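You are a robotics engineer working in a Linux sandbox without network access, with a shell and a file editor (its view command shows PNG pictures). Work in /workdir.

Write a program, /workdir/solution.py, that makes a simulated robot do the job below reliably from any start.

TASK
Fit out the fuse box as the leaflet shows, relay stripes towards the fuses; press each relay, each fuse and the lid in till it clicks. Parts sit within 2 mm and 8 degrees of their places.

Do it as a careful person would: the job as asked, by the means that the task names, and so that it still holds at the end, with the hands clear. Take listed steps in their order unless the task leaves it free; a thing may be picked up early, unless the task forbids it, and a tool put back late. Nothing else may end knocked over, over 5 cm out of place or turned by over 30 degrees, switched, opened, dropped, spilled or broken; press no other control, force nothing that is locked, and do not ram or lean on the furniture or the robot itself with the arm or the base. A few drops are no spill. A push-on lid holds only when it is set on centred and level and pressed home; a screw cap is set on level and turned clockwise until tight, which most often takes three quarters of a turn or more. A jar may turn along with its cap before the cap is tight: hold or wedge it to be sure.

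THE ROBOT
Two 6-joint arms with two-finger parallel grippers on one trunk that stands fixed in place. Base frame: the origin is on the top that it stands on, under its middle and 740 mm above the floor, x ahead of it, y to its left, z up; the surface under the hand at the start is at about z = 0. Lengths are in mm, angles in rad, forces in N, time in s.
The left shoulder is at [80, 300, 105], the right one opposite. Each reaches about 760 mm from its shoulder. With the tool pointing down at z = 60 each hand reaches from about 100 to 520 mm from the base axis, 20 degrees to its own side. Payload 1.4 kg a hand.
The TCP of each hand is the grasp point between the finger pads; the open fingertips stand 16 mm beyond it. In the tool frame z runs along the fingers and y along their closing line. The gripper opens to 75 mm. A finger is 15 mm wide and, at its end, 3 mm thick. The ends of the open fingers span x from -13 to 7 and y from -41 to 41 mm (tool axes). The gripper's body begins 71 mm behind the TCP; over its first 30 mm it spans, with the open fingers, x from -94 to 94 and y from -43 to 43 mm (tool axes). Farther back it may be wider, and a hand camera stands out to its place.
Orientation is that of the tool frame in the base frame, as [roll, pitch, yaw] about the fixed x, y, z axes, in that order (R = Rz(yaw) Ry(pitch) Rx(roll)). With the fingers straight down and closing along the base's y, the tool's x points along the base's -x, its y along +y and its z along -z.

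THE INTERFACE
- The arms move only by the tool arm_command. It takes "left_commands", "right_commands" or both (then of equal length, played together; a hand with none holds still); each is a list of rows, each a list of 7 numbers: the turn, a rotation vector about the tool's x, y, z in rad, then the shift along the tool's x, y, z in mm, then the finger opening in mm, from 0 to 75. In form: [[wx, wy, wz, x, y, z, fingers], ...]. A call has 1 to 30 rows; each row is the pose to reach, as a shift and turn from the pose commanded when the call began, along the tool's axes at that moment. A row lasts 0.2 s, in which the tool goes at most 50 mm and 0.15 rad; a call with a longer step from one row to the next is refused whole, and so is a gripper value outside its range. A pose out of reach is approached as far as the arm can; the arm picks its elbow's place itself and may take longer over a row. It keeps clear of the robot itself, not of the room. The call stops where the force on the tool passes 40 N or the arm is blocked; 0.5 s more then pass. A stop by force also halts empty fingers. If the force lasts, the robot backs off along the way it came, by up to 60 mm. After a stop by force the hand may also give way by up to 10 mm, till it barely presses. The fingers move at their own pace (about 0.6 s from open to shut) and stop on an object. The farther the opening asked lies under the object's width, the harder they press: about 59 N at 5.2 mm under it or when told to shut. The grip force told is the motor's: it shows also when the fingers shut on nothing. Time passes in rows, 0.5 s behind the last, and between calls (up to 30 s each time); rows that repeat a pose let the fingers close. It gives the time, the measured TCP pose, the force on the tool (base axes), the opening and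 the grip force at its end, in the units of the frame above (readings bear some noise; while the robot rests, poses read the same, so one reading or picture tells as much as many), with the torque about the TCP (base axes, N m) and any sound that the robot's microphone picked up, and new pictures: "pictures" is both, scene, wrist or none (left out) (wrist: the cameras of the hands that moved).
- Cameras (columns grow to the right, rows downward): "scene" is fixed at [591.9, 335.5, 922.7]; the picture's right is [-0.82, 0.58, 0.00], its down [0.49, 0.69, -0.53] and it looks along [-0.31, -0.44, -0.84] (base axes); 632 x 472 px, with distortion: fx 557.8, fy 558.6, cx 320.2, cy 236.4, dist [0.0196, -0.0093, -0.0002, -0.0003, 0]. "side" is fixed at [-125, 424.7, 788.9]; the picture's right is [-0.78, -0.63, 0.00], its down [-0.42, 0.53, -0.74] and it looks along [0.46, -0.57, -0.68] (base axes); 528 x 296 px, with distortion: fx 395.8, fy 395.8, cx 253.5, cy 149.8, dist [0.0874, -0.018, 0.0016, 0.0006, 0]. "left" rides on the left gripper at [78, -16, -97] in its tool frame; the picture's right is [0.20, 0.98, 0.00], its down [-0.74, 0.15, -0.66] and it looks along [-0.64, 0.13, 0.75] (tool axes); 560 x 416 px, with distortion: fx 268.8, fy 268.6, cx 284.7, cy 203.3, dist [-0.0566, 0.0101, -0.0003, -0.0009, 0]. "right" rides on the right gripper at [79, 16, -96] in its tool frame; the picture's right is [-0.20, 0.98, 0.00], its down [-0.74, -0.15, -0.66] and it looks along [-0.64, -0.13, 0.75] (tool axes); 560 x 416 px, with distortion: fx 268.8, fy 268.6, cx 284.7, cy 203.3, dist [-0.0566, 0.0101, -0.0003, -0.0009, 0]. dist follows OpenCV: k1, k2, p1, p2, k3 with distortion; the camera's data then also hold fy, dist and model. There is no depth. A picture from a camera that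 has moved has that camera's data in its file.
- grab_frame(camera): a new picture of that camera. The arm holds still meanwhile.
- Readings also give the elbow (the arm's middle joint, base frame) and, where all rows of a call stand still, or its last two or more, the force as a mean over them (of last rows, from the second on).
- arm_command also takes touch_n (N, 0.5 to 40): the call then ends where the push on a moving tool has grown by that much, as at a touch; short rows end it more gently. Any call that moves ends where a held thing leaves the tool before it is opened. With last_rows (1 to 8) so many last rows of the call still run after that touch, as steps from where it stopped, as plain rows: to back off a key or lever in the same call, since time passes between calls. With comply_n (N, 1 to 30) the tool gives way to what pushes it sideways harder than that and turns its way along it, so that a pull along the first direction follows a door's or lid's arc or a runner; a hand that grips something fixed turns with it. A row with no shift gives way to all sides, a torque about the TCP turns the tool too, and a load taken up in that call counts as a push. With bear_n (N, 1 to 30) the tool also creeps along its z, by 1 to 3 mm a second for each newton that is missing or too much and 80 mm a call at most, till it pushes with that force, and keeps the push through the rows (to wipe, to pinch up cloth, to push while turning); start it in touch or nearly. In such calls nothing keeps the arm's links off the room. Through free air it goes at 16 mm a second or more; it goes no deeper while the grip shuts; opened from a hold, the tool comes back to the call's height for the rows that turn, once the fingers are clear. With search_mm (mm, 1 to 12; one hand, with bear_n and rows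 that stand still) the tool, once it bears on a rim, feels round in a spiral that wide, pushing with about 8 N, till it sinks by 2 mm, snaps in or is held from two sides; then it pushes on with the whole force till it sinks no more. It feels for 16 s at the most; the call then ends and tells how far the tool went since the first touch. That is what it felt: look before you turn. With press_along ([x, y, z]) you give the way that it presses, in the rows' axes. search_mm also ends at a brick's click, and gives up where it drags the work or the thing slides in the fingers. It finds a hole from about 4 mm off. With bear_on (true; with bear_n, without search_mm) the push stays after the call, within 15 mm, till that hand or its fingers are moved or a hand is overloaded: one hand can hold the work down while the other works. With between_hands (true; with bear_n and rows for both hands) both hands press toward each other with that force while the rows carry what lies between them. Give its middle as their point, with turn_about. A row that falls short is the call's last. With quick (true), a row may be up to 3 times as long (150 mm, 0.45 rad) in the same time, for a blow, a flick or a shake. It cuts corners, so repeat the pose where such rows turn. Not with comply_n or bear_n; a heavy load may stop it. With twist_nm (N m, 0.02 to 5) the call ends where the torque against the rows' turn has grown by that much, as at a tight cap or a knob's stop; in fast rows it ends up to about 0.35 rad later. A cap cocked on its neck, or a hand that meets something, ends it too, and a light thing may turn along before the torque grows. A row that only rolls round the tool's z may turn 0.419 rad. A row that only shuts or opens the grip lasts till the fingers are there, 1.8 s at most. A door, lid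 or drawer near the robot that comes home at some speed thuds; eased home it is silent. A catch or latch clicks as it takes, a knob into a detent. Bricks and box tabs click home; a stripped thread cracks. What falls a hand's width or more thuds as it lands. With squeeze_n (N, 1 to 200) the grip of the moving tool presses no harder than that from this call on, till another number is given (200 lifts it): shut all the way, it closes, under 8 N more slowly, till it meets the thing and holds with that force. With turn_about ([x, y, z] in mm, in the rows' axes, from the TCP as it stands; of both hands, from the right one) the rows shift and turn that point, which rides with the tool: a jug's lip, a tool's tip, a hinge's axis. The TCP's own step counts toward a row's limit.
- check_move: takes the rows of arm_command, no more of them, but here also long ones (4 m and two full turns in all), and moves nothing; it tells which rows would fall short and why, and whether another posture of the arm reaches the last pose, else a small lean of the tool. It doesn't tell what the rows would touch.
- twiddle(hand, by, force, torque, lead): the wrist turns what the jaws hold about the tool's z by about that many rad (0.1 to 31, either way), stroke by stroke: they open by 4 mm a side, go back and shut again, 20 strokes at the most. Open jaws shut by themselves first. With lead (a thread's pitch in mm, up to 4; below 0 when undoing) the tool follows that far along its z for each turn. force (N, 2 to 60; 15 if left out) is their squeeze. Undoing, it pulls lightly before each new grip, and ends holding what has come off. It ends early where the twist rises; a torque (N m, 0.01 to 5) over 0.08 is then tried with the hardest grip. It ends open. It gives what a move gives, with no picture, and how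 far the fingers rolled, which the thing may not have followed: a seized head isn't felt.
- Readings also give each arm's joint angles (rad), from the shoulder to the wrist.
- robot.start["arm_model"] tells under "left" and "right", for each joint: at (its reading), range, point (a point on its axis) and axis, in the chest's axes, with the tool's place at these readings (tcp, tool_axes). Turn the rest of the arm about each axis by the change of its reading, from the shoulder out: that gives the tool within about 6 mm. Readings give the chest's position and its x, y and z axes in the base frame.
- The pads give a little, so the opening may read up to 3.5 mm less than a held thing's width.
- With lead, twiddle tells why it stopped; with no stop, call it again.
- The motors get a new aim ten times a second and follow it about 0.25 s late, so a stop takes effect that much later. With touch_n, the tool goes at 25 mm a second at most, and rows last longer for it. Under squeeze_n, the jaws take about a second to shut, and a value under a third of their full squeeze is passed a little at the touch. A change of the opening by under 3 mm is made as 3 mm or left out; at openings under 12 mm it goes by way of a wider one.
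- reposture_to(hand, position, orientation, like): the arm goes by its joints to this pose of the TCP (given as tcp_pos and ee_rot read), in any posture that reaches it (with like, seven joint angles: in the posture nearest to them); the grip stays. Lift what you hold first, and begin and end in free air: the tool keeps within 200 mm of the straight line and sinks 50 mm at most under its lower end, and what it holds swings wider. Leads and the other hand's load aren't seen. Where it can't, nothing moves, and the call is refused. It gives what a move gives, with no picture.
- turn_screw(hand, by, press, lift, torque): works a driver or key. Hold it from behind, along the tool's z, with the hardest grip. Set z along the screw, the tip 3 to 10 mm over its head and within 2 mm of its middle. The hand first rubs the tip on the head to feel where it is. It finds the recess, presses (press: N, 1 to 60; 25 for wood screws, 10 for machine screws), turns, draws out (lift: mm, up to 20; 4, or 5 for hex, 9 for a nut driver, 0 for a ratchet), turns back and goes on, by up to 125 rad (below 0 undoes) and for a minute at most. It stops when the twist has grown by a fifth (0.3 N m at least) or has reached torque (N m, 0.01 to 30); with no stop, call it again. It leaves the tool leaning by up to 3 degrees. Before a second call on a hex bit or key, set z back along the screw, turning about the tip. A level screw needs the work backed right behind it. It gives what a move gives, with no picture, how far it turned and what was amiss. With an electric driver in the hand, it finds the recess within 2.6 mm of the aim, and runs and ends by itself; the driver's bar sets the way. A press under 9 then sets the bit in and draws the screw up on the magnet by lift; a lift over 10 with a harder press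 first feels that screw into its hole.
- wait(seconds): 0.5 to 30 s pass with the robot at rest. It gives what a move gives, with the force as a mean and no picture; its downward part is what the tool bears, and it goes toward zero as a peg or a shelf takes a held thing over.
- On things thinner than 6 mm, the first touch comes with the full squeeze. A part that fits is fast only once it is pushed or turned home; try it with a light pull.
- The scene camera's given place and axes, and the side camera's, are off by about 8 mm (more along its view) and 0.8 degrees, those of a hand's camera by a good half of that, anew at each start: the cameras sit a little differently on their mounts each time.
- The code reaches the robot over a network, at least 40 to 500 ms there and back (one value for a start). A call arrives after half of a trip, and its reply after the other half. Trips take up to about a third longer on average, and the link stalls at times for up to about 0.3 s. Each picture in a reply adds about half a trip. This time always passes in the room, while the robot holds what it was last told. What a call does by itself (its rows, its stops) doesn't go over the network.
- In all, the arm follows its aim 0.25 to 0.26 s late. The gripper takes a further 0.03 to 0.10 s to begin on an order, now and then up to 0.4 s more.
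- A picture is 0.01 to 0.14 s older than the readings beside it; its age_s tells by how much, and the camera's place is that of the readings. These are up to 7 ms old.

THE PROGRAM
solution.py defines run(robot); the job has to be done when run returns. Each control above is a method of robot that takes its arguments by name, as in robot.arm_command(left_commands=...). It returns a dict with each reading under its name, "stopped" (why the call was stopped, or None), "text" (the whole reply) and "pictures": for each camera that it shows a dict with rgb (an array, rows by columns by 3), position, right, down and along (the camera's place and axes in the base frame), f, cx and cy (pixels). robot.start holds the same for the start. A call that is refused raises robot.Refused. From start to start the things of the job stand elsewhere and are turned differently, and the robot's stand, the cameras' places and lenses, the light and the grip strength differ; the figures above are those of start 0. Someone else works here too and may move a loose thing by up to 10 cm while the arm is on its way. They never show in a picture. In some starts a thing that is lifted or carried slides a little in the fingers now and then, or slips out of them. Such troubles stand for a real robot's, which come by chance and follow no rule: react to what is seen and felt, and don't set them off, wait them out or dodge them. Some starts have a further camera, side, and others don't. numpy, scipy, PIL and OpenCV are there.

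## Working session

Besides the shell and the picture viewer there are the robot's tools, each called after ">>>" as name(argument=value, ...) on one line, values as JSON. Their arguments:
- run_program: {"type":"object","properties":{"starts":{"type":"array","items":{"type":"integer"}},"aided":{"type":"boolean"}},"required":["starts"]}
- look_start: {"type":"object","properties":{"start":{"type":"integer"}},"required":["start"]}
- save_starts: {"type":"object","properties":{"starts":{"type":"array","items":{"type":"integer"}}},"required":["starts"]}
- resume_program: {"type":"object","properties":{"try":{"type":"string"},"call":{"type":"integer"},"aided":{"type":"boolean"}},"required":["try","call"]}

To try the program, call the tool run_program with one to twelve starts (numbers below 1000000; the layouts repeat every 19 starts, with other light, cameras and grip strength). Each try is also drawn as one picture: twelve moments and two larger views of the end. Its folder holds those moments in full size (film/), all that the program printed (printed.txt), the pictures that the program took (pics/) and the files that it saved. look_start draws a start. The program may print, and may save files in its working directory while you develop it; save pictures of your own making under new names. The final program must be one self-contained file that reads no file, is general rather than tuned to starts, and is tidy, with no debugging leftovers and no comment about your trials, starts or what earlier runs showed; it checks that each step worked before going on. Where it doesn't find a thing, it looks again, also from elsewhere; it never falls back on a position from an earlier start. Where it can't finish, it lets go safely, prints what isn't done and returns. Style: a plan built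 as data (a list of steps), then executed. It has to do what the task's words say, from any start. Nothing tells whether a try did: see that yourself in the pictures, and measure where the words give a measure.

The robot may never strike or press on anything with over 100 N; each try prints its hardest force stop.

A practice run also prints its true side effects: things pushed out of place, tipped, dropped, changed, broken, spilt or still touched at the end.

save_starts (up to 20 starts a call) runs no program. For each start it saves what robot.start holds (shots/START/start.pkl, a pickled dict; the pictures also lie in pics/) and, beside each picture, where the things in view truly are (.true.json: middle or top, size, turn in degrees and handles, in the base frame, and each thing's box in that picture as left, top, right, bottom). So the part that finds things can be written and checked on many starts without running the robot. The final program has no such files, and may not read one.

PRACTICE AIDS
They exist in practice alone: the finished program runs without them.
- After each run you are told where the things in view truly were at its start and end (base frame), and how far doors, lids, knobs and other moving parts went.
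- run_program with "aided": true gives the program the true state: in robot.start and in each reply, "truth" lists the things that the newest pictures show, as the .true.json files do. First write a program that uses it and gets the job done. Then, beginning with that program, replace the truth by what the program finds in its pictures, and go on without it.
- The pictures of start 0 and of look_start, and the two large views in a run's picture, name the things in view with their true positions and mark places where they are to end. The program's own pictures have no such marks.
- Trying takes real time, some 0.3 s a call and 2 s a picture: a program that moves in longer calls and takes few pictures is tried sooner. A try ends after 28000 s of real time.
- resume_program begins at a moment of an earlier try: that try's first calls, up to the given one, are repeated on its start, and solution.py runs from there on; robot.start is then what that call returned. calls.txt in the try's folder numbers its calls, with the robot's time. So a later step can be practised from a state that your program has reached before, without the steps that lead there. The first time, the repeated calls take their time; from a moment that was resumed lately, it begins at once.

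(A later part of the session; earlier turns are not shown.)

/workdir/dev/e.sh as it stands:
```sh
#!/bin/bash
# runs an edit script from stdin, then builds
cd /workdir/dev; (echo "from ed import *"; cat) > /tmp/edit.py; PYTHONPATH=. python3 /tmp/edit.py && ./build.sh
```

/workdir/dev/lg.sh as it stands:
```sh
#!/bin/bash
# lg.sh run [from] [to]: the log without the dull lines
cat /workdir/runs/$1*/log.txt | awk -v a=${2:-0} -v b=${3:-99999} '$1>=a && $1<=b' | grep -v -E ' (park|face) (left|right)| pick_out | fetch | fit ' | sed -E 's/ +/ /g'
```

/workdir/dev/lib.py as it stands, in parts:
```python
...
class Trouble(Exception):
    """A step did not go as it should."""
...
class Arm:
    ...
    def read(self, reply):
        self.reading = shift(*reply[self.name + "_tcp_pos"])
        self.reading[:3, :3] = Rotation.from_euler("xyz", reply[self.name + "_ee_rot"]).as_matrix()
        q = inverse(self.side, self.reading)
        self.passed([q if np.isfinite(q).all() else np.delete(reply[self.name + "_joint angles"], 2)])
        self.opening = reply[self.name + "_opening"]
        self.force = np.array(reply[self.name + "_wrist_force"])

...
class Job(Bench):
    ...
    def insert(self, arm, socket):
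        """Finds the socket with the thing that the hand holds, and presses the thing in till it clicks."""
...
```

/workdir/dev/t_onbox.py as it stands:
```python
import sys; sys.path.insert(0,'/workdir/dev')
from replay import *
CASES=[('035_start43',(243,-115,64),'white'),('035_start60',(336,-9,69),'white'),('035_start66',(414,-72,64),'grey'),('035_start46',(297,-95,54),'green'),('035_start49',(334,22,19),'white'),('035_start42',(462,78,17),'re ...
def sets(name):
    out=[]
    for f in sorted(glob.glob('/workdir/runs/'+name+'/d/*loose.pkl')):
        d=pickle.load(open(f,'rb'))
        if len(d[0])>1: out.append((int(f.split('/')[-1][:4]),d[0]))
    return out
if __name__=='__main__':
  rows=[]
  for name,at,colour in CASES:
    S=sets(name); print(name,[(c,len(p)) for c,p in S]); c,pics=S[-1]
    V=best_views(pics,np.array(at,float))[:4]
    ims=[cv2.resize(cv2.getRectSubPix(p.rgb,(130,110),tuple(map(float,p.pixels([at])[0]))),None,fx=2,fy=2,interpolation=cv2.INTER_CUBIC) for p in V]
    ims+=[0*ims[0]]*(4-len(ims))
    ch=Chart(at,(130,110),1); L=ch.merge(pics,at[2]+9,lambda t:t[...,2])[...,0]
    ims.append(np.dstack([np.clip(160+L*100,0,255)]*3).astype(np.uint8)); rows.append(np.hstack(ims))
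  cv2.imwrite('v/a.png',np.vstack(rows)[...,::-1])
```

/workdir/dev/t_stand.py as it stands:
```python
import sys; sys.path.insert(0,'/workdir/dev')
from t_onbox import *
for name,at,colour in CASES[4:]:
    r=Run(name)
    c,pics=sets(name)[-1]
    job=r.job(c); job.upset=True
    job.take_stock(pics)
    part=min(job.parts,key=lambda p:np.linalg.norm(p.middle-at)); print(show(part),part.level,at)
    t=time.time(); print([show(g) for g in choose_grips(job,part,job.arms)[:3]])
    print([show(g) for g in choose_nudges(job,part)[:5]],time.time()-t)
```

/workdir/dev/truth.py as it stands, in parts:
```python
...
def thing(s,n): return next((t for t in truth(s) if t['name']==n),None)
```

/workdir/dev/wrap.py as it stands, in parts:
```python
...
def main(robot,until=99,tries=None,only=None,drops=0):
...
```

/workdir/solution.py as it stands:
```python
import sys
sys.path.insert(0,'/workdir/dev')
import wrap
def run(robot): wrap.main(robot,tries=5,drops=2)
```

View /workdir/v/a.png

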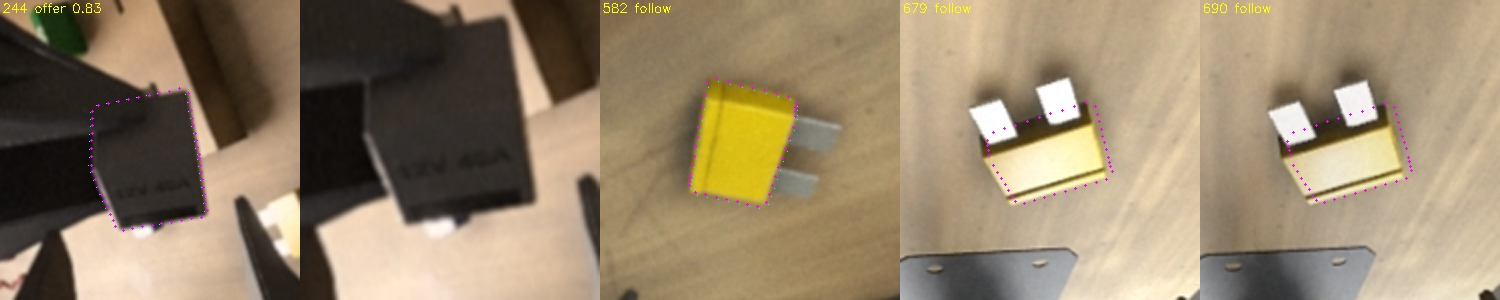

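```bash
cd /workdir; dev/e.sh <<'EOF'
sub('i_bench','(y > self.edge - 15)','(y > self.edge - 50)')
sub('h_plan','abs(roll) + 0.15 * abs(tilt) + 0.1 * (axis == 2) + 0.005 * height','abs(roll) + 0.15 * abs(tilt) + 0.005 * height + chancy')
sub('h_plan','''        for height in ([0.5] if''','''        chancy = (axis == 2) * (0.28 if part.kind == "fuse" else 0.1)  # a finger may miss the pins
        for height in ([0.5] if''')
sub('j_job','''        if share < 0.15:
            raise Trouble(f"the {thing.colour} {thing.kind} is no longer where it was")
        if share > 0.42:  # in a glare, the earlier look is the better one
''','''        if share < 0.15 and not self.upset:  # when this recurs, it is a glare that hides the thing
            raise Trouble(f"the {thing.colour} {thing.kind} is no longer where it was")
        if share > 0.42:
''')
EOF
python3 dev/t_stand.py
python3 - <<'EOF'
import cv2
H=[int(cv2.imread('/workdir/runs/035_start%d/pics/000_scene.png'%s).sum()) for s in (43,60,66,46,49,42)]
print(H)
open('/workdir/solution.py','w').write('''import sys
sys.path.insert(0,'/workdir/dev')
import wrap, numpy as np
def run(robot):
    h=int(np.asarray(robot.start['pictures']['scene']['rgb']).sum())
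    wrap.main(robot,tries=5,drops=2*(h in %r))
'''%H)
EOF
cat solution.py
```

```text
<white [331.4  21.6  13. ] z[ 0.  0. -1.] fit0.63> -2.9049378115431068e-05 (334, 22, 19)
[]
['<grip right w0 o0 ready0 s2.9>[-1.  -0.3  0. ]', '<grip right w0 o0 ready0 s2.7>[-1.  -0.3  0. ]', '<grip left w0 o0 ready0 s3.7>[1. 0. 0.]', '<grip right w0 o0 ready0 s3.3>[1. 0. 0.]', '<grip right w0 o0 ready0 s2.2>[-1.  -0.3  0. ]'] 2.488969326019287
<red [464.2  79.7  11. ] z[ 0.  0. -1.] fit0.37> -4.7859334575406365e-06 (462, 78, 17)
[]
['<grip left w0 o0 ready0 s3.1>[1. 0. 0.]', '<grip right w0 o0 ready0 s3.0>[1. 0. 0.]', '<grip right w0 o0 ready0 s2.8>[1. 0. 0.]', '<grip left w0 o0 ready0 s2.5>[1. 0. 0.]'] 0.7136297225952148
[101900646, 127089522, 95894388, 118464617, 114672263, 120199301]
import sys
sys.path.insert(0,'/workdir/dev')
import wrap, numpy as np
def run(robot):
    h=int(np.asarray(robot.start['pictures']['scene']['rgb']).sum())
    wrap.main(robot,tries=5,drops=2*(h in [101900646, 127089522, 95894388, 118464617, 114672263, 120199301]))
```

>>> run_program(starts=[43,60,66,46,49,101,103,104,105,106,107,108], aided=true)

```text
start 43: the program ran to its end; ended at 2136 s after 1100 calls; force stops 0; side effects: none; picture: runs/037_start43/film.png
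truly, at the start (base frame, mm): fuse box middle [214.0, -206.0, 25.0], turned 81.0 degrees; red fuse middle [103.0, 162.0, 4.0], turned -18.0 degrees; yellow fuse middle [287.0, 294.0, 4.0], turned 7.0 degrees; green fuse middle [338.0, 257.0, 4.0], turned -168.0 degrees; blue fuse middle [403.0, -50.0, 4.0], turned 70.0 degrees; yellow fuse middle [219.0, 204.0, 4.0], turned 97.0 degrees; orange fuse middle [274.0, 112.0, 24.0], turned 90.0 degrees; green fuse middle [274.0, 67.0, 24.0], turned 90.0 degrees; red fuse middle [343.0, -142.0, 4.0], turned -150.0 degrees; grey relay middle [337.0, 122.0, 28.0], turned 90.0 degrees; white relay middle [337.0, 58.0, 28.0], turned 90.0 degrees; grey relay middle [251.0, 224.0, 14.0], turned 97.0 degrees; teal relay middle [473.0, 104.0, 14.0], turned 87.0 degrees; clear lid middle [311.0, -519.0, 40.0], turned 33.0 degrees; fuse box leaflet middle [563.0, -148.0, 133.0], turned -85.0 degrees; lid board middle [309.0, -470.0, 5.0], turned -86.0 degrees
truly, at the end (base frame, mm): fuse box middle [214.0, -206.0, 25.0], turned 81.0 degrees; red fuse middle [224.0, -317.0, 55.0], turned 81.0 degrees; yellow fuse middle [229.0, -287.0, 55.0], turned 81.0 degrees; green fuse middle [233.0, -256.0, 55.0], turned 81.0 degrees; blue fuse middle [238.0, -226.0, 55.0], turned 81.0 degrees; yellow fuse middle [243.0, -195.0, 55.0], turned -99.0 degrees; orange fuse middle [248.0, -164.0, 55.0], turned 81.0 degrees; green fuse middle [253.0, -134.0, 55.0], turned 81.0 degrees; red fuse middle [257.0, -103.0, 55.0], turned 81.0 degrees; grey relay middle [189.0, -171.0, 58.0], turned -99.0 degrees; white relay middle [180.0, -232.0, 58.0], turned -99.0 degrees; grey relay middle [170.0, -293.0, 58.0], turned -100.0 degrees; teal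 relay middle [199.0, -109.0, 58.0], turned -99.0 degrees; clear lid middle [214.0, -206.0, 71.0], turned 81.0 degrees; lid board middle [309.0, -470.0, 5.0], turned -86.0 degrees; black plug middle [277.0, 467.0, 8.0], turned 0.0 degrees
relay 2, white: stopped on the way: the held thing left the tool
relay 3, grey: stopped on the way: the held thing left the tool
relay 4, teal: stopped on the way: stopped in row 7 (left hand): the held thing left the tool; the commanded pose is now the measured one
reached 15 call 1100 t 2136 cpu 210

start 60: the program ran to its end; ended at 2145 s after 1107 calls; force stops 0; side effects: none; picture: runs/037_start60/film.png
truly, at the start (base frame, mm): fuse box middle [310.0, -40.0, 25.0], turned -90.0 degrees; red fuse middle [165.0, 37.0, 4.0], turned 107.0 degrees; yellow fuse middle [272.0, 366.0, 4.0], turned 89.0 degrees; green fuse middle [462.0, 20.0, 4.0], turned 24.0 degrees; blue fuse middle [170.0, 380.0, 4.0], turned 174.0 degrees; yellow fuse middle [342.0, 396.0, 4.0], turned 48.0 degrees; orange fuse middle [324.0, 262.0, 24.0], turned 90.0 degrees; green fuse middle [324.0, 217.0, 24.0], turned 90.0 degrees; red fuse middle [534.0, 325.0, 4.0], turned -63.0 degrees; grey relay middle [387.0, 272.0, 28.0], turned 90.0 degrees; white relay middle [387.0, 208.0, 28.0], turned 90.0 degrees; grey relay middle [497.0, 203.0, 14.0], turned 96.0 degrees; teal relay middle [498.0, 104.0, 14.0], turned 22.0 degrees; clear lid middle [312.0, -367.0, 40.0], turned 142.0 degrees; fuse and relay board middle [354.0, 240.0, 10.0], turned -90.0 degrees; lid board middle [348.0, -324.0, 5.0], turned -90.0 degrees
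truly, at the end (base frame, mm): fuse box middle [310.0, -40.0, 25.0], turned -90.0 degrees; red fuse middle [283.0, 68.0, 55.0], turned 90.0 degrees; yellow fuse middle [283.0, -56.0, 54.0], turned -90.0 degrees; green fuse middle [283.0, 6.0, 55.0], turned 90.0 degrees; blue fuse middle [283.0, -25.0, 55.0], turned 90.0 degrees; yellow fuse middle [283.0, 37.0, 55.0], turned -90.0 degrees; orange fuse middle [283.0, -87.0, 55.0], turned 90.0 degrees; green fuse middle [283.0, -118.0, 55.0], turned 90.0 degrees; red fuse middle [283.0, -149.0, 55.0], turned 90.0 degrees; grey relay middle [340.0, 53.0, 58.0], turned 90.0 degrees; white relay middle [340.0, -9.0, 58.0], turned 90.0 degrees; grey relay middle [340.0, -71.0, 58.0], turned 90.0 degrees; teal relay middle [340.0, -133.0, 58.0], turned 90.0 degrees; clear lid middle [310.0, -40.0, 71.0], turned -90.0 degrees; lid board middle [348.0, -324.0, 5.0], turned -90.0 degrees; red plug middle [257.0, 572.0, 8.0], turned 0.0 degrees
relay 2, white: the white relay has left the fingers
fuse 7, green: stopped on the way: the held thing left the tool
reached 15 call 1107 t 2145 cpu 202

start 66: the program ran to its end; ended at 2121 s after 1125 calls; force stops 0; side effects: none; picture: runs/037_start66/film.png
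truly, at the start (base frame, mm): fuse box middle [316.0, -101.0, 25.0], turned -178.0 degrees; red fuse middle [142.0, 222.0, 4.0], turned 68.0 degrees; yellow fuse middle [331.0, 27.0, 4.0], turned -6.0 degrees; green fuse middle [571.0, 125.0, 4.0], turned -61.0 degrees; blue fuse middle [408.0, 18.0, 4.0], turned 6.0 degrees; yellow fuse middle [112.0, -34.0, 4.0], turned -128.0 degrees; orange fuse middle [324.0, 162.0, 24.0], turned 90.0 degrees; green fuse middle [324.0, 117.0, 24.0], turned 90.0 degrees; red fuse middle [524.0, 285.0, 4.0], turned -119.0 degrees; grey relay middle [387.0, 172.0, 28.0], turned 90.0 degrees; white relay middle [387.0, 108.0, 28.0], turned 90.0 degrees; grey relay middle [171.0, 68.0, 14.0], turned 44.0 degrees; teal relay middle [292.0, 23.0, 14.0], turned -87.0 degrees; clear lid middle [320.0, -457.0, 40.0], turned -51.0 degrees; fuse and relay board middle [354.0, 140.0, 10.0], turned -90.0 degrees; lid board middle [320.0, -453.0, 5.0], turned -92.0 degrees
truly, at the end (base frame, mm): fuse box middle [316.0, -101.0, 25.0], turned -178.0 degrees; red fuse middle [207.0, -78.0, 55.0], turned 2.0 degrees; yellow fuse middle [299.0, -75.0, 55.0], turned -178.0 degrees; green fuse middle [238.0, -77.0, 55.0], turned -178.0 degrees; blue fuse middle [330.0, -74.0, 55.0], turned -178.0 degrees; yellow fuse middle [392.0, -71.0, 55.0], turned -178.0 degrees; orange fuse middle [268.0, -76.0, 55.0], turned -178.0 degrees; green fuse middle [361.0, -72.0, 55.0], turned -178.0 degrees; red fuse middle [423.0, -70.0, 55.0], turned 2.0 degrees; grey relay middle [286.0, -132.0, 58.0], turned 2.0 degrees; white relay middle [348.0, -130.0, 58.0], turned 2.0 degrees; grey relay middle [410.0, -127.0, 58.0], turned 2.0 degrees; teal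 relay middle [224.0, -135.0, 58.0], turned 3.0 degrees; clear lid middle [316.0, -101.0, 71.0], turned 2.0 degrees; lid board middle [320.0, -453.0, 5.0], turned -92.0 degrees; fuse and relay board middle [354.0, 140.0, 10.0], turned -90.0 degrees
relay 1, grey: stopped on the way: the held thing left the tool
relay 1, grey: the fingers met something above the grey relay
fuse 6, orange: stopped on the way: the held thing left the tool
reached 15 call 1125 t 2121 cpu 221

start 46: the program ran to its end; ended at 2352 s after 1173 calls; force stops 0; side effects: none; picture: runs/037_start46/film.png
truly, at the start (base frame, mm): fuse box middle [271.0, -108.0, 25.0], turned 173.0 degrees; red fuse middle [155.0, 54.0, 4.0], turned 174.0 degrees; yellow fuse middle [282.0, 8.0, 4.0], turned 23.0 degrees; green fuse middle [334.0, 286.0, 4.0], turned -53.0 degrees; blue fuse middle [474.0, -61.0, 4.0], turned 28.0 degrees; yellow fuse middle [173.0, 249.0, 4.0], turned 171.0 degrees; orange fuse middle [324.0, 162.0, 24.0], turned 90.0 degrees; green fuse middle [324.0, 117.0, 24.0], turned 90.0 degrees; red fuse middle [451.0, 303.0, 4.0], turned -55.0 degrees; grey relay middle [387.0, 172.0, 28.0], turned 90.0 degrees; white relay middle [387.0, 108.0, 28.0], turned 90.0 degrees; grey relay middle [480.0, 4.0, 14.0], turned 88.0 degrees; teal relay middle [508.0, 177.0, 14.0], turned 107.0 degrees; clear lid middle [324.0, -393.0, 40.0], turned 170.0 degrees; lid board middle [317.0, -387.0, 5.0], turned -87.0 degrees; fuse and relay board middle [354.0, 140.0, 10.0], turned -90.0 degrees
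truly, at the end (base frame, mm): fuse box middle [271.0, -108.0, 25.0], turned 173.0 degrees; red fuse middle [166.0, -69.0, 54.0], turned 173.0 degrees; yellow fuse middle [351.0, -90.0, 54.0], turned 173.0 degrees; green fuse middle [320.0, -87.0, 55.0], turned -7.0 degrees; blue fuse middle [290.0, -83.0, 55.0], turned 173.0 degrees; yellow fuse middle [259.0, -80.0, 55.0], turned -7.0 degrees; orange fuse middle [228.0, -76.0, 54.0], turned 173.0 degrees; green fuse middle [197.0, -72.0, 55.0], turned 173.0 degrees; red fuse middle [382.0, -94.0, 55.0], turned -7.0 degrees; grey relay middle [360.0, -148.0, 58.0], turned -7.0 degrees; white relay middle [298.0, -141.0, 58.0], turned -7.0 degrees; grey relay middle [237.0, -134.0, 58.0], turned -7.0 degrees; teal relay middle [175.0, -127.0, 58.0], turned -7.0 degrees; clear lid middle [271.0, -108.0, 71.0], turned 173.0 degrees; lid board middle [317.0, -387.0, 5.0], turned -87.0 degrees; red plug middle [222.0, 502.0, 8.0], turned 0.0 degrees
relay 4, teal: stopped on the way: the held thing left the tool
relay 4, teal: the fingers shut to 37 mm on the teal relay
fuse 3, green: the green fuse has left the fingers
reached 15 call 1173 t 2352 cpu 199

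start 49: the program ran to its end; ended at 2009 s after 1030 calls; force stops 0; side effects: none; picture: runs/037_start49/film.png
truly, at the start (base frame, mm): fuse box middle [308.0, -114.0, 25.0], turned -27.0 degrees; red fuse middle [611.0, 184.0, 4.0], turned 97.0 degrees; yellow fuse middle [202.0, 65.0, 4.0], turned 82.0 degrees; green fuse middle [466.0, 317.0, 4.0], turned 92.0 degrees; blue fuse middle [92.0, 142.0, 4.0], turned -8.0 degrees; yellow fuse middle [566.0, 238.0, 4.0], turned -168.0 degrees; orange fuse middle [324.0, 162.0, 24.0], turned 90.0 degrees; green fuse middle [324.0, 117.0, 24.0], turned 90.0 degrees; red fuse middle [415.0, 293.0, 4.0], turned -111.0 degrees; grey relay middle [387.0, 172.0, 28.0], turned 90.0 degrees; white relay middle [387.0, 108.0, 28.0], turned 90.0 degrees; grey relay middle [496.0, 159.0, 14.0], turned -80.0 degrees; teal relay middle [530.0, 104.0, 14.0], turned -51.0 degrees; clear lid middle [321.0, -425.0, 40.0], turned 135.0 degrees; lid board middle [354.0, -424.0, 5.0], turned -80.0 degrees; fuse and relay board middle [354.0, 140.0, 10.0], turned -90.0 degrees
truly, at the end (base frame, mm): fuse box middle [308.0, -114.0, 25.0], turned -27.0 degrees; red fuse middle [392.0, -188.0, 55.0], turned -27.0 degrees; yellow fuse middle [309.0, -145.0, 55.0], turned 153.0 degrees; green fuse middle [254.0, -117.0, 55.0], turned 153.0 degrees; blue fuse middle [282.0, -131.0, 55.0], turned -27.0 degrees; yellow fuse middle [227.0, -103.0, 55.0], turned -27.0 degrees; orange fuse middle [337.0, -160.0, 55.0], turned -27.0 degrees; green fuse middle [364.0, -174.0, 55.0], turned 153.0 degrees; red fuse middle [199.0, -88.0, 55.0], turned 153.0 degrees; grey relay middle [239.0, -45.0, 58.0],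 turned 152.0 degrees; white relay middle [294.0, -73.0, 58.0], turned 153.0 degrees; grey relay middle [349.0, -102.0, 58.0], turned 152.0 degrees; teal relay middle [404.0, -130.0, 58.0], turned 152.0 degrees; clear lid middle [308.0, -114.0, 71.0], turned 153.0 degrees; lid board middle [354.0, -424.0, 5.0], turned -80.0 degrees; red plug middle [257.0, 472.0, 8.0], turned 0.0 degrees
relay 2, white: stopped on the way: the held thing left the tool
relay 4, teal: stopped on the way: the held thing left the tool
reached 15 call 1030 t 2009 cpu 201

start 101: the program ran to its end; ended at 1646 s after 888 calls; force stops 1, the hardest at 40 N; side effects: none; picture: runs/037_start101/film.png
truly, at the start (base frame, mm): fuse box middle [225.0, -87.0, 25.0], turned 10.0 degrees; red fuse middle [458.0, 347.0, 4.0], turned -33.0 degrees; yellow fuse middle [275.0, 325.0, 4.0], turned -158.0 degrees; green fuse middle [422.0, -38.0, 4.0], turned -141.0 degrees; blue fuse middle [200.0, 31.0, 4.0], turned -83.0 degrees; yellow fuse middle [490.0, 231.0, 4.0], turned 124.0 degrees; orange fuse middle [274.0, 212.0, 24.0], turned 90.0 degrees; green fuse middle [274.0, 167.0, 24.0], turned 90.0 degrees; red fuse middle [34.0, 132.0, 4.0], turned -135.0 degrees; grey relay middle [337.0, 222.0, 28.0], turned 90.0 degrees; white relay middle [337.0, 158.0, 28.0], turned 90.0 degrees; grey relay middle [190.0, 302.0, 14.0], turned 173.0 degrees; teal relay middle [312.0, 52.0, 14.0], turned 30.0 degrees; clear lid middle [291.0, -381.0, 40.0], turned -55.0 degrees; lid board middle [303.0, -327.0, 5.0], turned -68.0 degrees; fuse and relay board middle [304.0, 190.0, 10.0], turned -90.0 degrees
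truly, at the end (base frame, mm): fuse box middle [225.0, -87.0, 25.0], turned 10.0 degrees; red fuse middle [123.0, -133.0, 55.0], turned -170.0 degrees; yellow fuse middle [245.0, -111.0, 54.0], turned 10.0 degrees; green fuse middle [184.0, -122.0, 55.0], turned 10.0 degrees; blue fuse middle [214.0, -116.0, 55.0], turned -170.0 degrees; yellow fuse middle [153.0, -127.0, 55.0], turned -170.0 degrees; orange fuse middle [275.0, -106.0, 55.0], turned -170.0 degrees; green fuse middle [306.0, -100.0, 55.0], turned 10.0 degrees; red fuse middle [337.0, -95.0, 55.0], turned 10.0 degrees; grey relay middle [128.0, -74.0, 58.0], turned -170.0 degrees; white relay middle [189.0, -63.0, 58.0], turned -170.0 degrees; grey relay middle [250.0, -52.0, 58.0], turned -170.0 degrees; teal relay middle [311.0, -41.0, 58.0], turned -170.0 degrees; clear lid middle [225.0, -87.0, 71.0], turned 10.0 degrees; lid board middle [303.0, -327.0, 5.0], turned -68.0 degrees; red plug middle [207.0, 522.0, 8.0], turned 0.0 degrees
reached 15 call 888 t 1646 cpu 139

start 103: the program ran to its end; ended at 1883 s after 974 calls; force stops 0; side effects: none; picture: runs/037_start103/film.png
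truly, at the start (base frame, mm): fuse box middle [271.0, -108.0, 25.0], turned 173.0 degrees; red fuse middle [155.0, 54.0, 4.0], turned 174.0 degrees; yellow fuse middle [282.0, 8.0, 4.0], turned 23.0 degrees; green fuse middle [334.0, 286.0, 4.0], turned -53.0 degrees; blue fuse middle [474.0, -61.0, 4.0], turned 28.0 degrees; yellow fuse middle [173.0, 249.0, 4.0], turned 171.0 degrees; orange fuse middle [324.0, 162.0, 24.0], turned 90.0 degrees; green fuse middle [324.0, 117.0, 24.0], turned 90.0 degrees; red fuse middle [451.0, 303.0, 4.0], turned -55.0 degrees; grey relay middle [387.0, 172.0, 28.0], turned 90.0 degrees; white relay middle [387.0, 108.0, 28.0], turned 90.0 degrees; grey relay middle [480.0, 4.0, 14.0], turned 88.0 degrees; teal relay middle [508.0, 177.0, 14.0], turned 107.0 degrees; clear lid middle [324.0, -393.0, 40.0], turned 170.0 degrees; lid board middle [317.0, -387.0, 5.0], turned -87.0 degrees; fuse and relay board middle [354.0, 140.0, 10.0], turned -90.0 degrees
truly, at the end (base frame, mm): fuse box middle [271.0, -108.0, 25.0], turned 173.0 degrees; red fuse middle [166.0, -69.0, 54.0], turned 173.0 degrees; yellow fuse middle [351.0, -90.0, 55.0], turned 173.0 degrees; green fuse middle [320.0, -87.0, 54.0], turned 173.0 degrees; blue fuse middle [289.0, -83.0, 55.0], turned 173.0 degrees; yellow fuse middle [259.0, -79.0, 55.0], turned 173.0 degrees; orange fuse middle [228.0, -76.0, 55.0], turned 173.0 degrees; green fuse middle [197.0, -73.0, 55.0], turned 173.0 degrees; red fuse middle [382.0, -94.0, 55.0], turned -7.0 degrees; grey relay middle [237.0, -134.0, 58.0], turned -7.0 degrees; white relay middle [298.0, -141.0, 58.0], turned -7.0 degrees; grey relay middle [360.0, -148.0, 58.0], turned -7.0 degrees; teal relay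 middle [175.0, -127.0, 58.0], turned -7.0 degrees; clear lid middle [271.0, -108.0, 71.0], turned 173.0 degrees; lid board middle [317.0, -387.0, 5.0], turned -87.0 degrees; red plug middle [257.0, 472.0, 8.0], turned 0.0 degrees
reached 15 call 974 t 1883 cpu 145

start 104: the program ran to its end; ended at 1623 s after 847 calls; force stops 0; side effects: none; picture: runs/037_start104/film.png
truly, at the start (base frame, mm): fuse box middle [316.0, -101.0, 25.0], turned -178.0 degrees; red fuse middle [142.0, 222.0, 4.0], turned 68.0 degrees; yellow fuse middle [331.0, 27.0, 4.0], turned -6.0 degrees; green fuse middle [571.0, 125.0, 4.0], turned -61.0 degrees; blue fuse middle [408.0, 18.0, 4.0], turned 6.0 degrees; yellow fuse middle [112.0, -34.0, 4.0], turned -128.0 degrees; orange fuse middle [324.0, 162.0, 24.0], turned 90.0 degrees; green fuse middle [324.0, 117.0, 24.0], turned 90.0 degrees; red fuse middle [524.0, 285.0, 4.0], turned -119.0 degrees; grey relay middle [387.0, 172.0, 28.0], turned 90.0 degrees; white relay middle [387.0, 108.0, 28.0], turned 90.0 degrees; grey relay middle [171.0, 68.0, 14.0], turned 44.0 degrees; teal relay middle [292.0, 23.0, 14.0], turned -87.0 degrees; clear lid middle [320.0, -457.0, 40.0], turned -51.0 degrees; fuse and relay board middle [354.0, 140.0, 10.0], turned -90.0 degrees; lid board middle [320.0, -453.0, 5.0], turned -92.0 degrees
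truly, at the end (base frame, mm): fuse box middle [316.0, -101.0, 25.0], turned -178.0 degrees; red fuse middle [207.0, -78.0, 55.0], turned 2.0 degrees; yellow fuse middle [299.0, -75.0, 55.0], turned -178.0 degrees; green fuse middle [238.0, -77.0, 55.0], turned -178.0 degrees; blue fuse middle [330.0, -74.0, 55.0], turned 2.0 degrees; yellow fuse middle [392.0, -71.0, 54.0], turned -178.0 degrees; orange fuse middle [268.0, -76.0, 55.0], turned -178.0 degrees; green fuse middle [361.0, -72.0, 55.0], turned -178.0 degrees; red fuse middle [423.0, -70.0, 55.0], turned 2.0 degrees; grey relay middle [286.0, -132.0, 58.0], turned 2.0 degrees; white relay middle [348.0, -130.0, 58.0], turned 2.0 degrees; grey relay middle [410.0, -127.0, 58.0], turned 2.0 degrees; teal relay middle [224.0, -135.0, 58.0], turned 3.0 degrees; clear lid middle [316.0, -101.0, 71.0], turned 2.0 degrees; lid board middle [320.0, -453.0, 5.0], turned -92.0 degrees; red plug middle [257.0, 472.0, 8.0], turned 0.0 degrees
reached 15 call 847 t 1623 cpu 133

start 105: the program ran to its end; ended at 1785 s after 843 calls; force stops 0; side effects: none; picture: runs/037_start105/film.png
truly, at the start (base frame, mm): fuse box middle [310.0, -140.0, 25.0], turned -90.0 degrees; red fuse middle [510.0, 111.0, 4.0], turned -101.0 degrees; yellow fuse middle [65.0, 141.0, 4.0], turned -64.0 degrees; green fuse middle [457.0, -70.0, 4.0], turned 12.0 degrees; blue fuse middle [352.0, 274.0, 4.0], turned 158.0 degrees; yellow fuse middle [83.0, -5.0, 4.0], turned 64.0 degrees; orange fuse middle [324.0, 162.0, 24.0], turned 90.0 degrees; green fuse middle [324.0, 117.0, 24.0], turned 90.0 degrees; red fuse middle [200.0, 11.0, 4.0], turned -3.0 degrees; grey relay middle [387.0, 172.0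, 28.0], turned 90.0 degrees; white relay middle [387.0, 108.0, 28.0], turned 90.0 degrees; grey relay middle [504.0, 237.0, 14.0], turned 65.0 degrees; teal relay middle [452.0, 254.0, 14.0], turned -44.0 degrees; clear lid middle [319.0, -465.0, 40.0], turned -52.0 degrees; lid board middle [330.0, -427.0, 5.0], turned -80.0 degrees; fuse and relay board middle [354.0, 140.0, 10.0], turned -90.0 degrees
truly, at the end (base frame, mm): fuse box middle [310.0, -140.0, 25.0], turned -90.0 degrees; red fuse middle [283.0, -249.0, 55.0], turned -90.0 degrees; yellow fuse middle [283.0, -63.0, 55.0], turned 90.0 degrees; green fuse middle [283.0, -218.0, 55.0], turned 90.0 degrees; blue fuse middle [283.0, -125.0, 55.0], turned -90.0 degrees; yellow fuse middle [283.0, -156.0, 55.0], turned 90.0 degrees; orange fuse middle [283.0, -187.0, 55.0], turned 90.0 degrees; green fuse middle [283.0, -94.0, 55.0], turned 90.0 degrees; red fuse middle [283.0, -32.0, 55.0], turned -90.0 degrees; grey relay middle [340.0, -171.0, 58.0], turned 90.0 degrees; white relay middle [340.0, -109.0, 58.0], turned 90.0 degrees; grey relay middle [340.0, -47.0, 58.0], turned 90.0 degrees; teal relay middle [340.0, -233.0, 58.0], turned 90.0 degrees; clear lid middle [310.0, -140.0, 71.0], turned 90.0 degrees; lid board middle [330.0, -427.0, 5.0], turned -80.0 degrees; red plug middle [257.0, 472.0, 8.0], turned 0.0 degrees
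reached 15 call 843 t 1785 cpu 124

start 106: the program ran to its end; ended at 1602 s after 812 calls; force stops 0; side effects: none; picture: runs/037_start106/film.png
truly, at the start (base frame, mm): fuse box middle [308.0, -114.0, 25.0], turned -27.0 degrees; red fuse middle [611.0, 184.0, 4.0], turned 97.0 degrees; yellow fuse middle [202.0, 65.0, 4.0], turned 82.0 degrees; green fuse middle [466.0, 317.0, 4.0], turned 92.0 degrees; blue fuse middle [92.0, 142.0, 4.0], turned -8.0 degrees; yellow fuse middle [566.0, 238.0, 4.0], turned -168.0 degrees; orange fuse middle [324.0, 162.0, 24.0], turned 90.0 degrees; green fuse middle [324.0, 117.0, 24.0], turned 90.0 degrees; red fuse middle [415.0, 293.0, 4.0], turned -111.0 degrees; grey relay middle [387.0, 172.0, 28.0], turned 90.0 degrees; white relay middle [387.0, 108.0, 28.0], turned 90.0 degrees; grey relay middle [496.0, 159.0, 14.0], turned -80.0 degrees; teal relay middle [530.0, 104.0, 14.0], turned -51.0 degrees; clear lid middle [321.0, -425.0, 40.0], turned 135.0 degrees; lid board middle [354.0, -424.0, 5.0], turned -80.0 degrees; fuse and relay board middle [354.0, 140.0, 10.0], turned -90.0 degrees
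truly, at the end (base frame, mm): fuse box middle [308.0, -114.0, 25.0], turned -27.0 degrees; red fuse middle [392.0, -188.0, 55.0], turned 153.0 degrees; yellow fuse middle [309.0, -145.0, 55.0], turned -27.0 degrees; green fuse middle [254.0, -117.0, 55.0], turned 153.0 degrees; blue fuse middle [282.0, -131.0, 55.0], turned 153.0 degrees; yellow fuse middle [227.0, -103.0, 55.0], turned -27.0 degrees; orange fuse middle [337.0, -160.0, 55.0], turned -27.0 degrees; green fuse middle [364.0, -174.0, 55.0], turned 153.0 degrees; red fuse middle [199.0, -88.0, 55.0], turned 153.0 degrees; grey relay middle [349.0, -102.0, 58.0], turned 153.0 degrees; white relay middle [294.0, -73.0, 58.0], turned 152.0 degrees; grey relay middle [239.0, -45.0, 58.0], turned 152.0 degrees; teal relay middle [404.0, -130.0, 58.0], turned 152.0 degrees; clear lid middle [308.0, -114.0, 71.0], turned 153.0 degrees; lid board middle [354.0, -424.0, 5.0], turned -80.0 degrees; red plug middle [257.0, 472.0, 8.0], turned 0.0 degrees
reached 15 call 812 t 1602 cpu 124

start 107: the program ran to its end; ended at 2168 s after 907 calls; force stops 0; side effects: none; picture: runs/037_start107/film.png
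truly, at the start (base frame, mm): fuse box middle [288.0, -168.0, 25.0], turned -163.0 degrees; red fuse middle [457.0, 280.0, 4.0], turned -51.0 degrees; yellow fuse middle [255.0, -15.0, 4.0], turned -142.0 degrees; green fuse middle [387.0, 284.0, 4.0], turned -154.0 degrees; blue fuse middle [390.0, 10.0, 4.0], turned -112.0 degrees; yellow fuse middle [323.0, 1.0, 4.0], turned 24.0 degrees; orange fuse middle [324.0, 162.0, 24.0], turned 90.0 degrees; green fuse middle [324.0, 117.0, 24.0], turned 90.0 degrees; red fuse middle [146.0, -9.0, 4.0], turned 135.0 degrees; grey relay middle [387.0, 172.0, 28.0], turned 90.0 degrees; white relay middle [387.0, 108.0, 28.0], turned 90.0 degrees; grey relay middle [514.0, 107.0, 14.0], turned 55.0 degrees; teal relay middle [259.0, 301.0, 14.0], turned -170.0 degrees; clear lid middle [319.0, -451.0, 40.0], turned 50.0 degrees; lid board middle [360.0, -424.0, 5.0], turned -94.0 degrees; fuse and relay board middle [354.0, 140.0, 10.0], turned -90.0 degrees
truly, at the end (base frame, mm): fuse box middle [288.0, -168.0, 25.0], turned -163.0 degrees; red fuse middle [384.0, -111.0, 55.0], turned -163.0 degrees; yellow fuse middle [355.0, -120.0, 55.0], turned -163.0 degrees; green fuse middle [325.0, -129.0, 54.0], turned -163.0 degrees; blue fuse middle [295.0, -138.0, 55.0], turned 17.0 degrees; yellow fuse middle [266.0, -147.0, 55.0], turned 17.0 degrees; orange fuse middle [236.0, -156.0, 55.0], turned -163.0 degrees; green fuse middle [206.0, -165.0, 55.0], turned 17.0 degrees; red fuse middle [176.0, -173.0, 55.0], turned 17.0 degrees; grey relay middle [386.0, -170.0, 58.0], turned 17.0 degrees; white relay middle [326.0, -188.0, 58.0], turned 17.0 degrees; grey relay middle [267.0, -206.0, 58.0], turned 16.0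 degrees; teal relay middle [207.0, -223.0, 58.0], turned 17.0 degrees; clear lid middle [288.0, -168.0, 71.0], turned 17.0 degrees; lid board middle [360.0, -424.0, 5.0], turned -94.0 degrees
relay 4, teal: the teal relay is no longer where it was
reached 15 call 907 t 2167 cpu 137

start 108: the program ran to its end; ended at 2610 s after 1213 calls; force stops 0; side effects: none; picture: runs/037_start108/film.png
truly, at the start (base frame, mm): fuse box middle [341.0, -75.0, 25.0], turned -90.0 degrees; red fuse middle [128.0, 5.0, 4.0], turned -54.0 degrees; yellow fuse middle [233.0, -159.0, 4.0], turned 40.0 degrees; green fuse middle [222.0, -85.0, 4.0], turned -40.0 degrees; blue fuse middle [190.0, 105.0, 4.0], turned 126.0 degrees; yellow fuse middle [146.0, 286.0, 4.0], turned -162.0 degrees; orange fuse middle [324.0, 212.0, 24.0], turned 90.0 degrees; green fuse middle [324.0, 167.0, 24.0], turned 90.0 degrees; red fuse middle [412.0, 384.0, 4.0], turned -64.0 degrees; grey relay middle [387.0, 222.0, 28.0], turned 90.0 degrees; white relay middle [387.0, 158.0, 28.0], turned 90.0 degrees; grey relay middle [500.0, 188.0, 14.0], turned -172.0 degrees; teal relay middle [288.0, 331.0, 14.0], turned 154.0 degrees; clear lid middle [351.0, -390.0, 40.0], turned 13.0 degrees; fuse and relay board middle [354.0, 190.0, 10.0], turned -90.0 degrees; lid board middle [346.0, -413.0, 5.0], turned -74.0 degrees
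truly, at the end (base frame, mm): fuse box middle [341.0, -75.0, 25.0], turned -90.0 degrees; red fuse middle [315.0, -184.0, 55.0], turned -90.0 degrees; yellow fuse middle [313.0, 2.0, 55.0], turned 90.0 degrees; green fuse middle [313.0, -29.0, 55.0], turned 90.0 degrees; blue fuse middle [314.0, -60.0, 55.0], turned 90.0 degrees; yellow fuse middle [314.0, -91.0, 55.0], turned 90.0 degrees; orange fuse middle [314.0, -122.0, 55.0], turned 90.0 degrees; green fuse middle [314.0, -153.0, 55.0], turned -90.0 degrees; red fuse middle [313.0, 33.0, 54.0], turned 90.0 degrees; grey relay middle [371.0, -106.0, 58.0], turned 90.0 degrees; white relay middle [371.0, -44.0, 58.0], turned 90.0 degrees; grey relay middle [370.0, 18.0, 58.0], turned 91.0 degrees; teal relay middle [372.0, -168.0, 58.0], turned 91.0 degrees; clear lid middle [341.0, -75.0, 71.0], turned 90.0 degrees; lid board middle [346.0, -413.0, 5.0], turned -74.0 degrees; red plug middle [257.0, 522.0, 8.0], turned 0.0 degrees
fuse 1, red: the red fuse is no longer where it was
lid: stopped on the way: stopped in row 4 (right hand): the held thing left the tool; the commanded pose is now the measured one
reached 15 call 1213 t 2610 cpu 196
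```

```bash
cd /workdir; cat > dev/t_sum.py <<'EOF'
import glob,re,sys,collections
for f in sorted(glob.glob('/workdir/runs/%s*/log.txt'%sys.argv[1])):
    L=open(f).read().splitlines(); pecks=[]; picks=[]
    for l in L:
        if '=== STEP' in l: pecks.append(0); picks.append(0)
        if ' peck ' in l: pecks[-1]+=1
        if ' pick <' in l or ' nudge <' in l: picks[-1]+=1
    print(f[14:-8],'pecks',pecks[1:14],'picks',picks[1:14],'again',sum('look_again' in l for l in L),'nudge',sum(' nudge <' in l for l in L))
    for l in L:
        if 'TROUBLE' in l and 'no place to look' not in l or 'stopped: s' in l or 'thud' in l or 'INJECT' in l: print('    ',re.sub(' +',' ',l)[:170])
EOF
python3 dev/t_sum.py 037
```

```text
037_start101 pecks [3, 2, 2, 2, 3, 3, 4, 3, 2, 3, 2, 2, 1] picks [2, 2, 2, 1, 1, 1, 2, 2, 1, 2, 2, 2, 1] again 0 nudge 0
      605 1128.1 !! arm_command stopped: stopped in row 3 (right hand): the force on the tool passed its limit at 40 N (the readings are from after the stop); the commanded po
037_start103 pecks [5, 2, 2, 2, 8, 5, 6, 4, 3, 5, 4, 5, 1] picks [1, 2, 2, 1, 1, 1, 1, 2, 2, 2, 2, 1, 1] again 1 nudge 0
037_start104 pecks [2, 3, 2, 4, 3, 3, 3, 2, 2, 2, 2, 2, 1] picks [1, 2, 2, 1, 1, 2, 2, 1, 2, 2, 3, 2, 1] again 0 nudge 2
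037_start105 pecks [2, 2, 2, 2, 2, 2, 2, 3, 2, 3, 2, 3, 1] picks [1, 2, 2, 3, 1, 1, 2, 1, 2, 2, 2, 1, 1] again 0 nudge 2
037_start106 pecks [2, 2, 2, 2, 5, 2, 2, 4, 2, 3, 2, 3, 1] picks [2, 2, 2, 2, 1, 1, 1, 1, 1, 2, 2, 2, 1] again 0 nudge 0
037_start107 pecks [3, 2, 3, 2, 7, 9, 2, 8, 5, 6, 3, 4, 1] picks [2, 2, 1, 2, 1, 1, 1, 1, 1, 2, 2, 2, 1] again 0 nudge 0
      283 703.2 TROUBLE the teal relay is no longer where it was
037_start108 pecks [3, 3, 4, 2, 4, 3, 4, 4, 5, 6, 7, 3, 1] picks [1, 2, 2, 1, 2, 2, 1, 1, 4, 2, 2, 1, 2] again 4 nudge 2
      362 800.3 TROUBLE the red fuse is no longer where it was
     1129 2430.9 !! arm_command stopped: stopped in row 4 (right hand): the held thing left the tool; the commanded pose is now the measured one heard: None
     1129 2430.9 TROUBLE stopped on the way: stopped in row 4 (right hand): the held thing left the tool; the commanded pose is now the measured one
037_start43 pecks [2, 2, 2, 6, 9, 3, 7, 3, 4, 3, 2, 3, 1] picks [1, 4, 3, 2, 1, 1, 1, 2, 2, 2, 2, 2, 1] again 2 nudge 0
      186 386.5 !! INJECTED DROP ('hover', 1, 0.6507569913142054) right white [ 295.6 -196. 101.8]
      188 388.7 TROUBLE stopped on the way: the held thing left the tool
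      344 721.0 !! INJECTED DROP ('offer', 1, 0.3946880443516011) left grey [368.3 146.4 49. ]
      346 723.4 TROUBLE stopped on the way: the held thing left the tool
      416 853.4 !! arm_command stopped: stopped in row 7 (left hand): the held thing left the tool; the commanded pose is now the measured one heard: None
      416 853.4 TROUBLE stopped on the way: stopped in row 7 (left hand): the held thing left the tool; the commanded pose is now the measured one
037_start46 pecks [2, 3, 2, 2, 5, 7, 13, 5, 6, 7, 2, 6, 1] picks [2, 2, 1, 3, 1, 1, 2, 2, 2, 2, 2, 2, 1] again 3 nudge 0
      288 597.9 !! INJECTED DROP ('offer', 1, 0.4510131769002964) left teal [429.6 67.7 98.7]
      290 600.8 TROUBLE stopped on the way: the held thing left the tool
      348 727.1 TROUBLE the fingers shut to 37 mm on the teal relay
      544 1118.6 !! INJECTED DROP ('hover', 2, 0.2079960172672512) right green [322.7 -86.4 90.5]
      547 1121.1 TROUBLE the green fuse has left the fingers
037_start49 pecks [2, 2, 2, 2, 4, 2, 4, 3, 5, 4, 2, 2, 1] picks [2, 3, 2, 4, 1, 1, 1, 1, 1, 2, 2, 2, 1] again 2 nudge 0
      202 429.0 !! INJECTED DROP ('hover', 1, 0.3123328144189537) right white [330.7 -23.4 89.8]
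      204 431.5 TROUBLE stopped on the way: the held thing left the tool
      416 845.0 !! INJECTED DROP ('offer', 1, 0.5878829742394933) left teal [408.5 115.6 102.4]
      418 847.4 TROUBLE stopped on the way: the held thing left the tool
037_start60 pecks [2, 2, 11, 3, 4, 2, 4, 2, 6, 3, 2, 2, 1] picks [2, 4, 2, 2, 1, 1, 2, 2, 1, 2, 3, 1, 1] again 2 nudge 0
      209 442.9 !! INJECTED DROP ('hover', 2, 0.09311319974613598) right white [338.7 -7.3 116.7]
      212 445.3 TROUBLE the white relay has left the fingers
      925 1809.4 !! INJECTED DROP ('hover', 1, 0.6713552878586424) right green [281.4 -59.3 117.9]
      927 1811.8 TROUBLE stopped on the way: the held thing left the tool
037_start66 pecks [2, 2, 2, 4, 2, 5, 6, 3, 2, 2, 3, 2, 1] picks [5, 2, 2, 1, 1, 2, 2, 1, 2, 4, 3, 2, 1] again 2 nudge 2
      125 247.2 !! INJECTED DROP ('hover', 1, 0.6364938010959185) right grey [364.9 -75.1 121.5]
      127 249.4 TROUBLE stopped on the way: the held thing left the tool
      208 435.4 TROUBLE the fingers met something above the grey relay
      814 1567.9 !! INJECTED DROP ('hover', 1, 0.5047557912491897) right orange [313.1 44.6 69.3]
      816 1570.3 TROUBLE stopped on the way: the held thing left the tool
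```

```bash
cd /workdir; dev/lg.sh 037_start108 1115 1213 | grep -v "no place\|  face\|park" | cut -c1-190; echo; dev/lg.sh 037_start43 405 425 | cut -c1-190; echo; dev/lg.sh 037_start101 596 608 | cut -c1-260
```

```text
1115 2396.8 === STEP 13 lid
1115 2396.8 close
1116 2398.3 find_box right
1118 2402.2 view_box right pic 8
1118 2402.2 -> True
1118 2402.2 -> pic
1118 2402.2 inspect_lid
1120 2409.7 pick <black [ 351.8 -390. 64. ] z[-0. 0. 1.] fit1.00> <grip right w14 o36 ready1 s9.0>
1123 2416.8 follow moved [ 0. -0. -0.9 0.4 0.6 -0. ] <black [ 351.1 -389.7 64. ] z[0. 0. 1.] fit1.00> true clear lid [ 351. -390. 40.]
1125 2425.2 shut right <black [ 351.1 -389.7 64. ] z[0. 0. 1.] fit1.00> [ -0. 0. 102.7 351.1 -389.7 57. ] 14.00
1128 2428.4 held black moved [ 0. -0. -0. 0.3 0.2 0.2] share 0.58 at [ 349.3 -389.5 114.9] true clear lid [ 349. -389. 91.]
1128 2428.4 insert right [ -0. -0. -90. 0. 0. 38.]
1128 2428.4 hover right [ -0. -0. -90. 0. 0. 38.]
1129 2430.9 !! arm_command stopped: stopped in row 4 (right hand): the held thing left the tool; the commanded pose is now the measured one heard: None
1129 2430.9 TROUBLE stopped on the way: stopped in row 4 (right hand): the held thing left the tool; the commanded pose is now the measured one
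1129 2430.9 recover
1129 2430.9 close
1130 2432.4 find_box right
1133 2437.4 view_box right pic 8
1133 2437.4 -> True
1133 2437.4 -> pic
1133 2437.4 inspect_lid
1133 2437.4 look_again
1133 2437.4 look_around left ()
1159 2486.6 look_around right list10
1187 2549.0 find_box right
1189 2552.2 view_box right pic 8
1189 2552.2 -> True
1189 2552.2 -> pic
1189 2552.2 take_stock list22
1191 2559.0 pick <black [ 363.1 -344.9 64. ] z[ 0. -0. 1.] fit1.00> <grip right w14 o36 ready1 s9.0>
1194 2565.1 follow moved [ 0. -0. 0.4 3.7 1.4 -0. ] <black [ 360.6 -341.8 64. ] z[ 0. -0. 1.] fit1.00> true clear lid [ 363. -344. 38.]
1196 2573.4 shut right <black [ 360.6 -341.8 64. ] z[ 0. -0. 1.] fit1.00> [ 0. 0. 108.1 360.6 -341.8 57. ] 14.00
1199 2576.8 held black moved [-0. 0. -0. 0.3 0.2 0.2] share 0.48 at [ 357.5 -340.9 115. ] true clear lid [ 359. -342. 89.]
1199 2576.8 insert right [ -0. -0. -90. 0. 0. 38.]
1199 2576.8 hover right [ -0. -0. -90. 0. 0. 38.]
1201 2581.2 held black moved [-0. 0. -0. -0.1 -0. -0.1] share 0.48 at [339.6 -76.2 149.6] true clear lid [342. -75. 125.]
1202 2585.6 at [1.4 1.9 7.7] deg [ 0.7 -0.9 0.1] F [ 3.3 3.5 -0.4]
1203 2585.6 held black moved [-0. 0. -0. 1.4 0.2 1. ] share 0.38 at [339.1 -77.9 111.4] true clear lid [340. -75. 84.]
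1203 2585.6 -> [ -0. -0. -179.4 340.7 -75. 98. ]
1203 2585.6 peck right [ -0. -0. -179.4 340.7 -75. 98. ] [0. 0.]
1204 2587.6 at [-0.2 3.5 4.2] deg [ 0.5 -0.7 -0.2] F [-5.1 -1. -4.1]
1205 2592.4 at [ 0.6 2.4 -3.7] deg [ 0.7 -0.7 -0.1] F [-3. -2.6 -2.8]
1206 2594.7 at [ 2. 3.1 -7.1] deg [ 0.6 -1. 0.1] F [2.1 0.8 9.4]
1207 2597.0 !! arm_command stopped: None heard: snap
1207 2597.0 at [ 2.2 3.6 -9.1] deg [ 0.1 -0.3 0.1] F [-0.5 -1.1 14. ]
1208 2599.3 at [ 1.2 3.2 -7.4] deg [-0.1 0.1 -0. ] F [2.6 2.3 4.4]
1209 2601.5 at [ 1. 3.2 -7.2] deg [-0.1 0.1 -0. ] F [-0.7 -0.5 -0.4]
1209 2601.5 let_go right [ -0. -0. -90. 0. 0. 38.]
1211 2604.6 === STEP 14 hands clear
1211 2604.6 withdraw
1211 2604.6 recover

 405 835.2 held teal moved [-0. -0. -0. 0.4 0.1 0.3] share 0.75 at [470.4 96.7 65.3] true teal relay [470. 105. 65.]
 405 835.2 hand_over [ 0. 0. 0. 93. 30. 0.]
 405 835.2 offer [ 0. 0. 0. 93. 30. 0.]
 408 840.2 held teal moved [-0. -0. -0. 0.1 0.1 0. ] share 0.74 at [353.4 -55.7 100.4] true teal relay [353. -49. 99.]
 412 845.2 offered moved [ 0. 0. -0. 0.5 -0.5 0.6] share 0.82 [ 0. -0. 180. -1. -0. 0.3]
 416 853.4 !! arm_command stopped: stopped in row 7 (left hand): the held thing left the tool; the commanded pose is now the measured one heard: None
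 416 853.4 TROUBLE stopped on the way: stopped in row 7 (left hand): the held thing left the tool; the commanded pose is now the measured one
 416 853.4 recover
 416 853.4 look_again
 416 853.4 look_around left ()
 424 867.4 TROUBLE no place to look from

 596 1111.2 at [-0.6 -0.1 -0.4] deg [-0. 0.1 -0. ] F [1.5 1.5 6.1]
 597 1113.2 at [-1.6 -0.3 -0.7] deg [-0. 0.3 -0. ] F [ 0.2 -0.4 9.5]
 598 1115.2 at [-1.5 0. -0.6] deg [ 0. -0.1 -0.2] F [1.2 1.2 3.3]
 599 1115.2 held blue moved [ 0. 0. -0. -0. 0. -0.] share 0.62 at [ 213.7 -118.1 72.9] true blue fuse [ 214. -117. 67.]
 599 1115.2 felt [-1. -0.6 -0. ] mouth moved [-0.5 0.6 -0.6]
 599 1115.2 peck right [ 0.1 0.2 9.7 214.6 -117.3 61.9] [0.4 0.2]
 600 1116.6 at [ 1.7 -3.2 1.3] deg [-0.3 -0. -0.6] F [-1.1 0.8 -0.5]
 601 1121.2 at [-1. -0. -0.6] deg [ 0. 0.1 -0.1] F [0.8 0.9 4.3]
 602 1123.2 at [-1.9 -0.7 -6.1] deg [-0.4 0.5 0.3] F [-1. -0.6 3.3]
 603 1125.1 at [-2.5 -0.9 -8.1] deg [-0.1 0.3 0.2] F [ 0.2 0.6 13.6]
 604 1127.1 at [-3.3 -0.9 -9.4] deg [-0.3 0.5 0.2] F [ 1.4 -0.2 19.8]
 605 1128.1 !! arm_command stopped: stopped in row 3 (right hand): the force on the tool passed its limit at 40 N (the readings are from after the stop); the commanded pose is now the measured one heard: snap
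 605 1128.1 at [ -1.4 0.5 -12.1] deg [-0.1 0.1 0.4] F [ 0.3 -0.9 0.7]
 606 1130.1 at [ -1.4 0.1 -12.2] deg [-0.1 -0. 0.2] F [0.1 0.1 2. ]
 607 1132.0 at [ -1. -0.3 -12.2] deg [-0.2 -0.2 0. ] F [-0.8 -1.2 3.4]
 607 1132.0 let_go right [ 0. 0. 0. -15.5 -27. 0. ]
```

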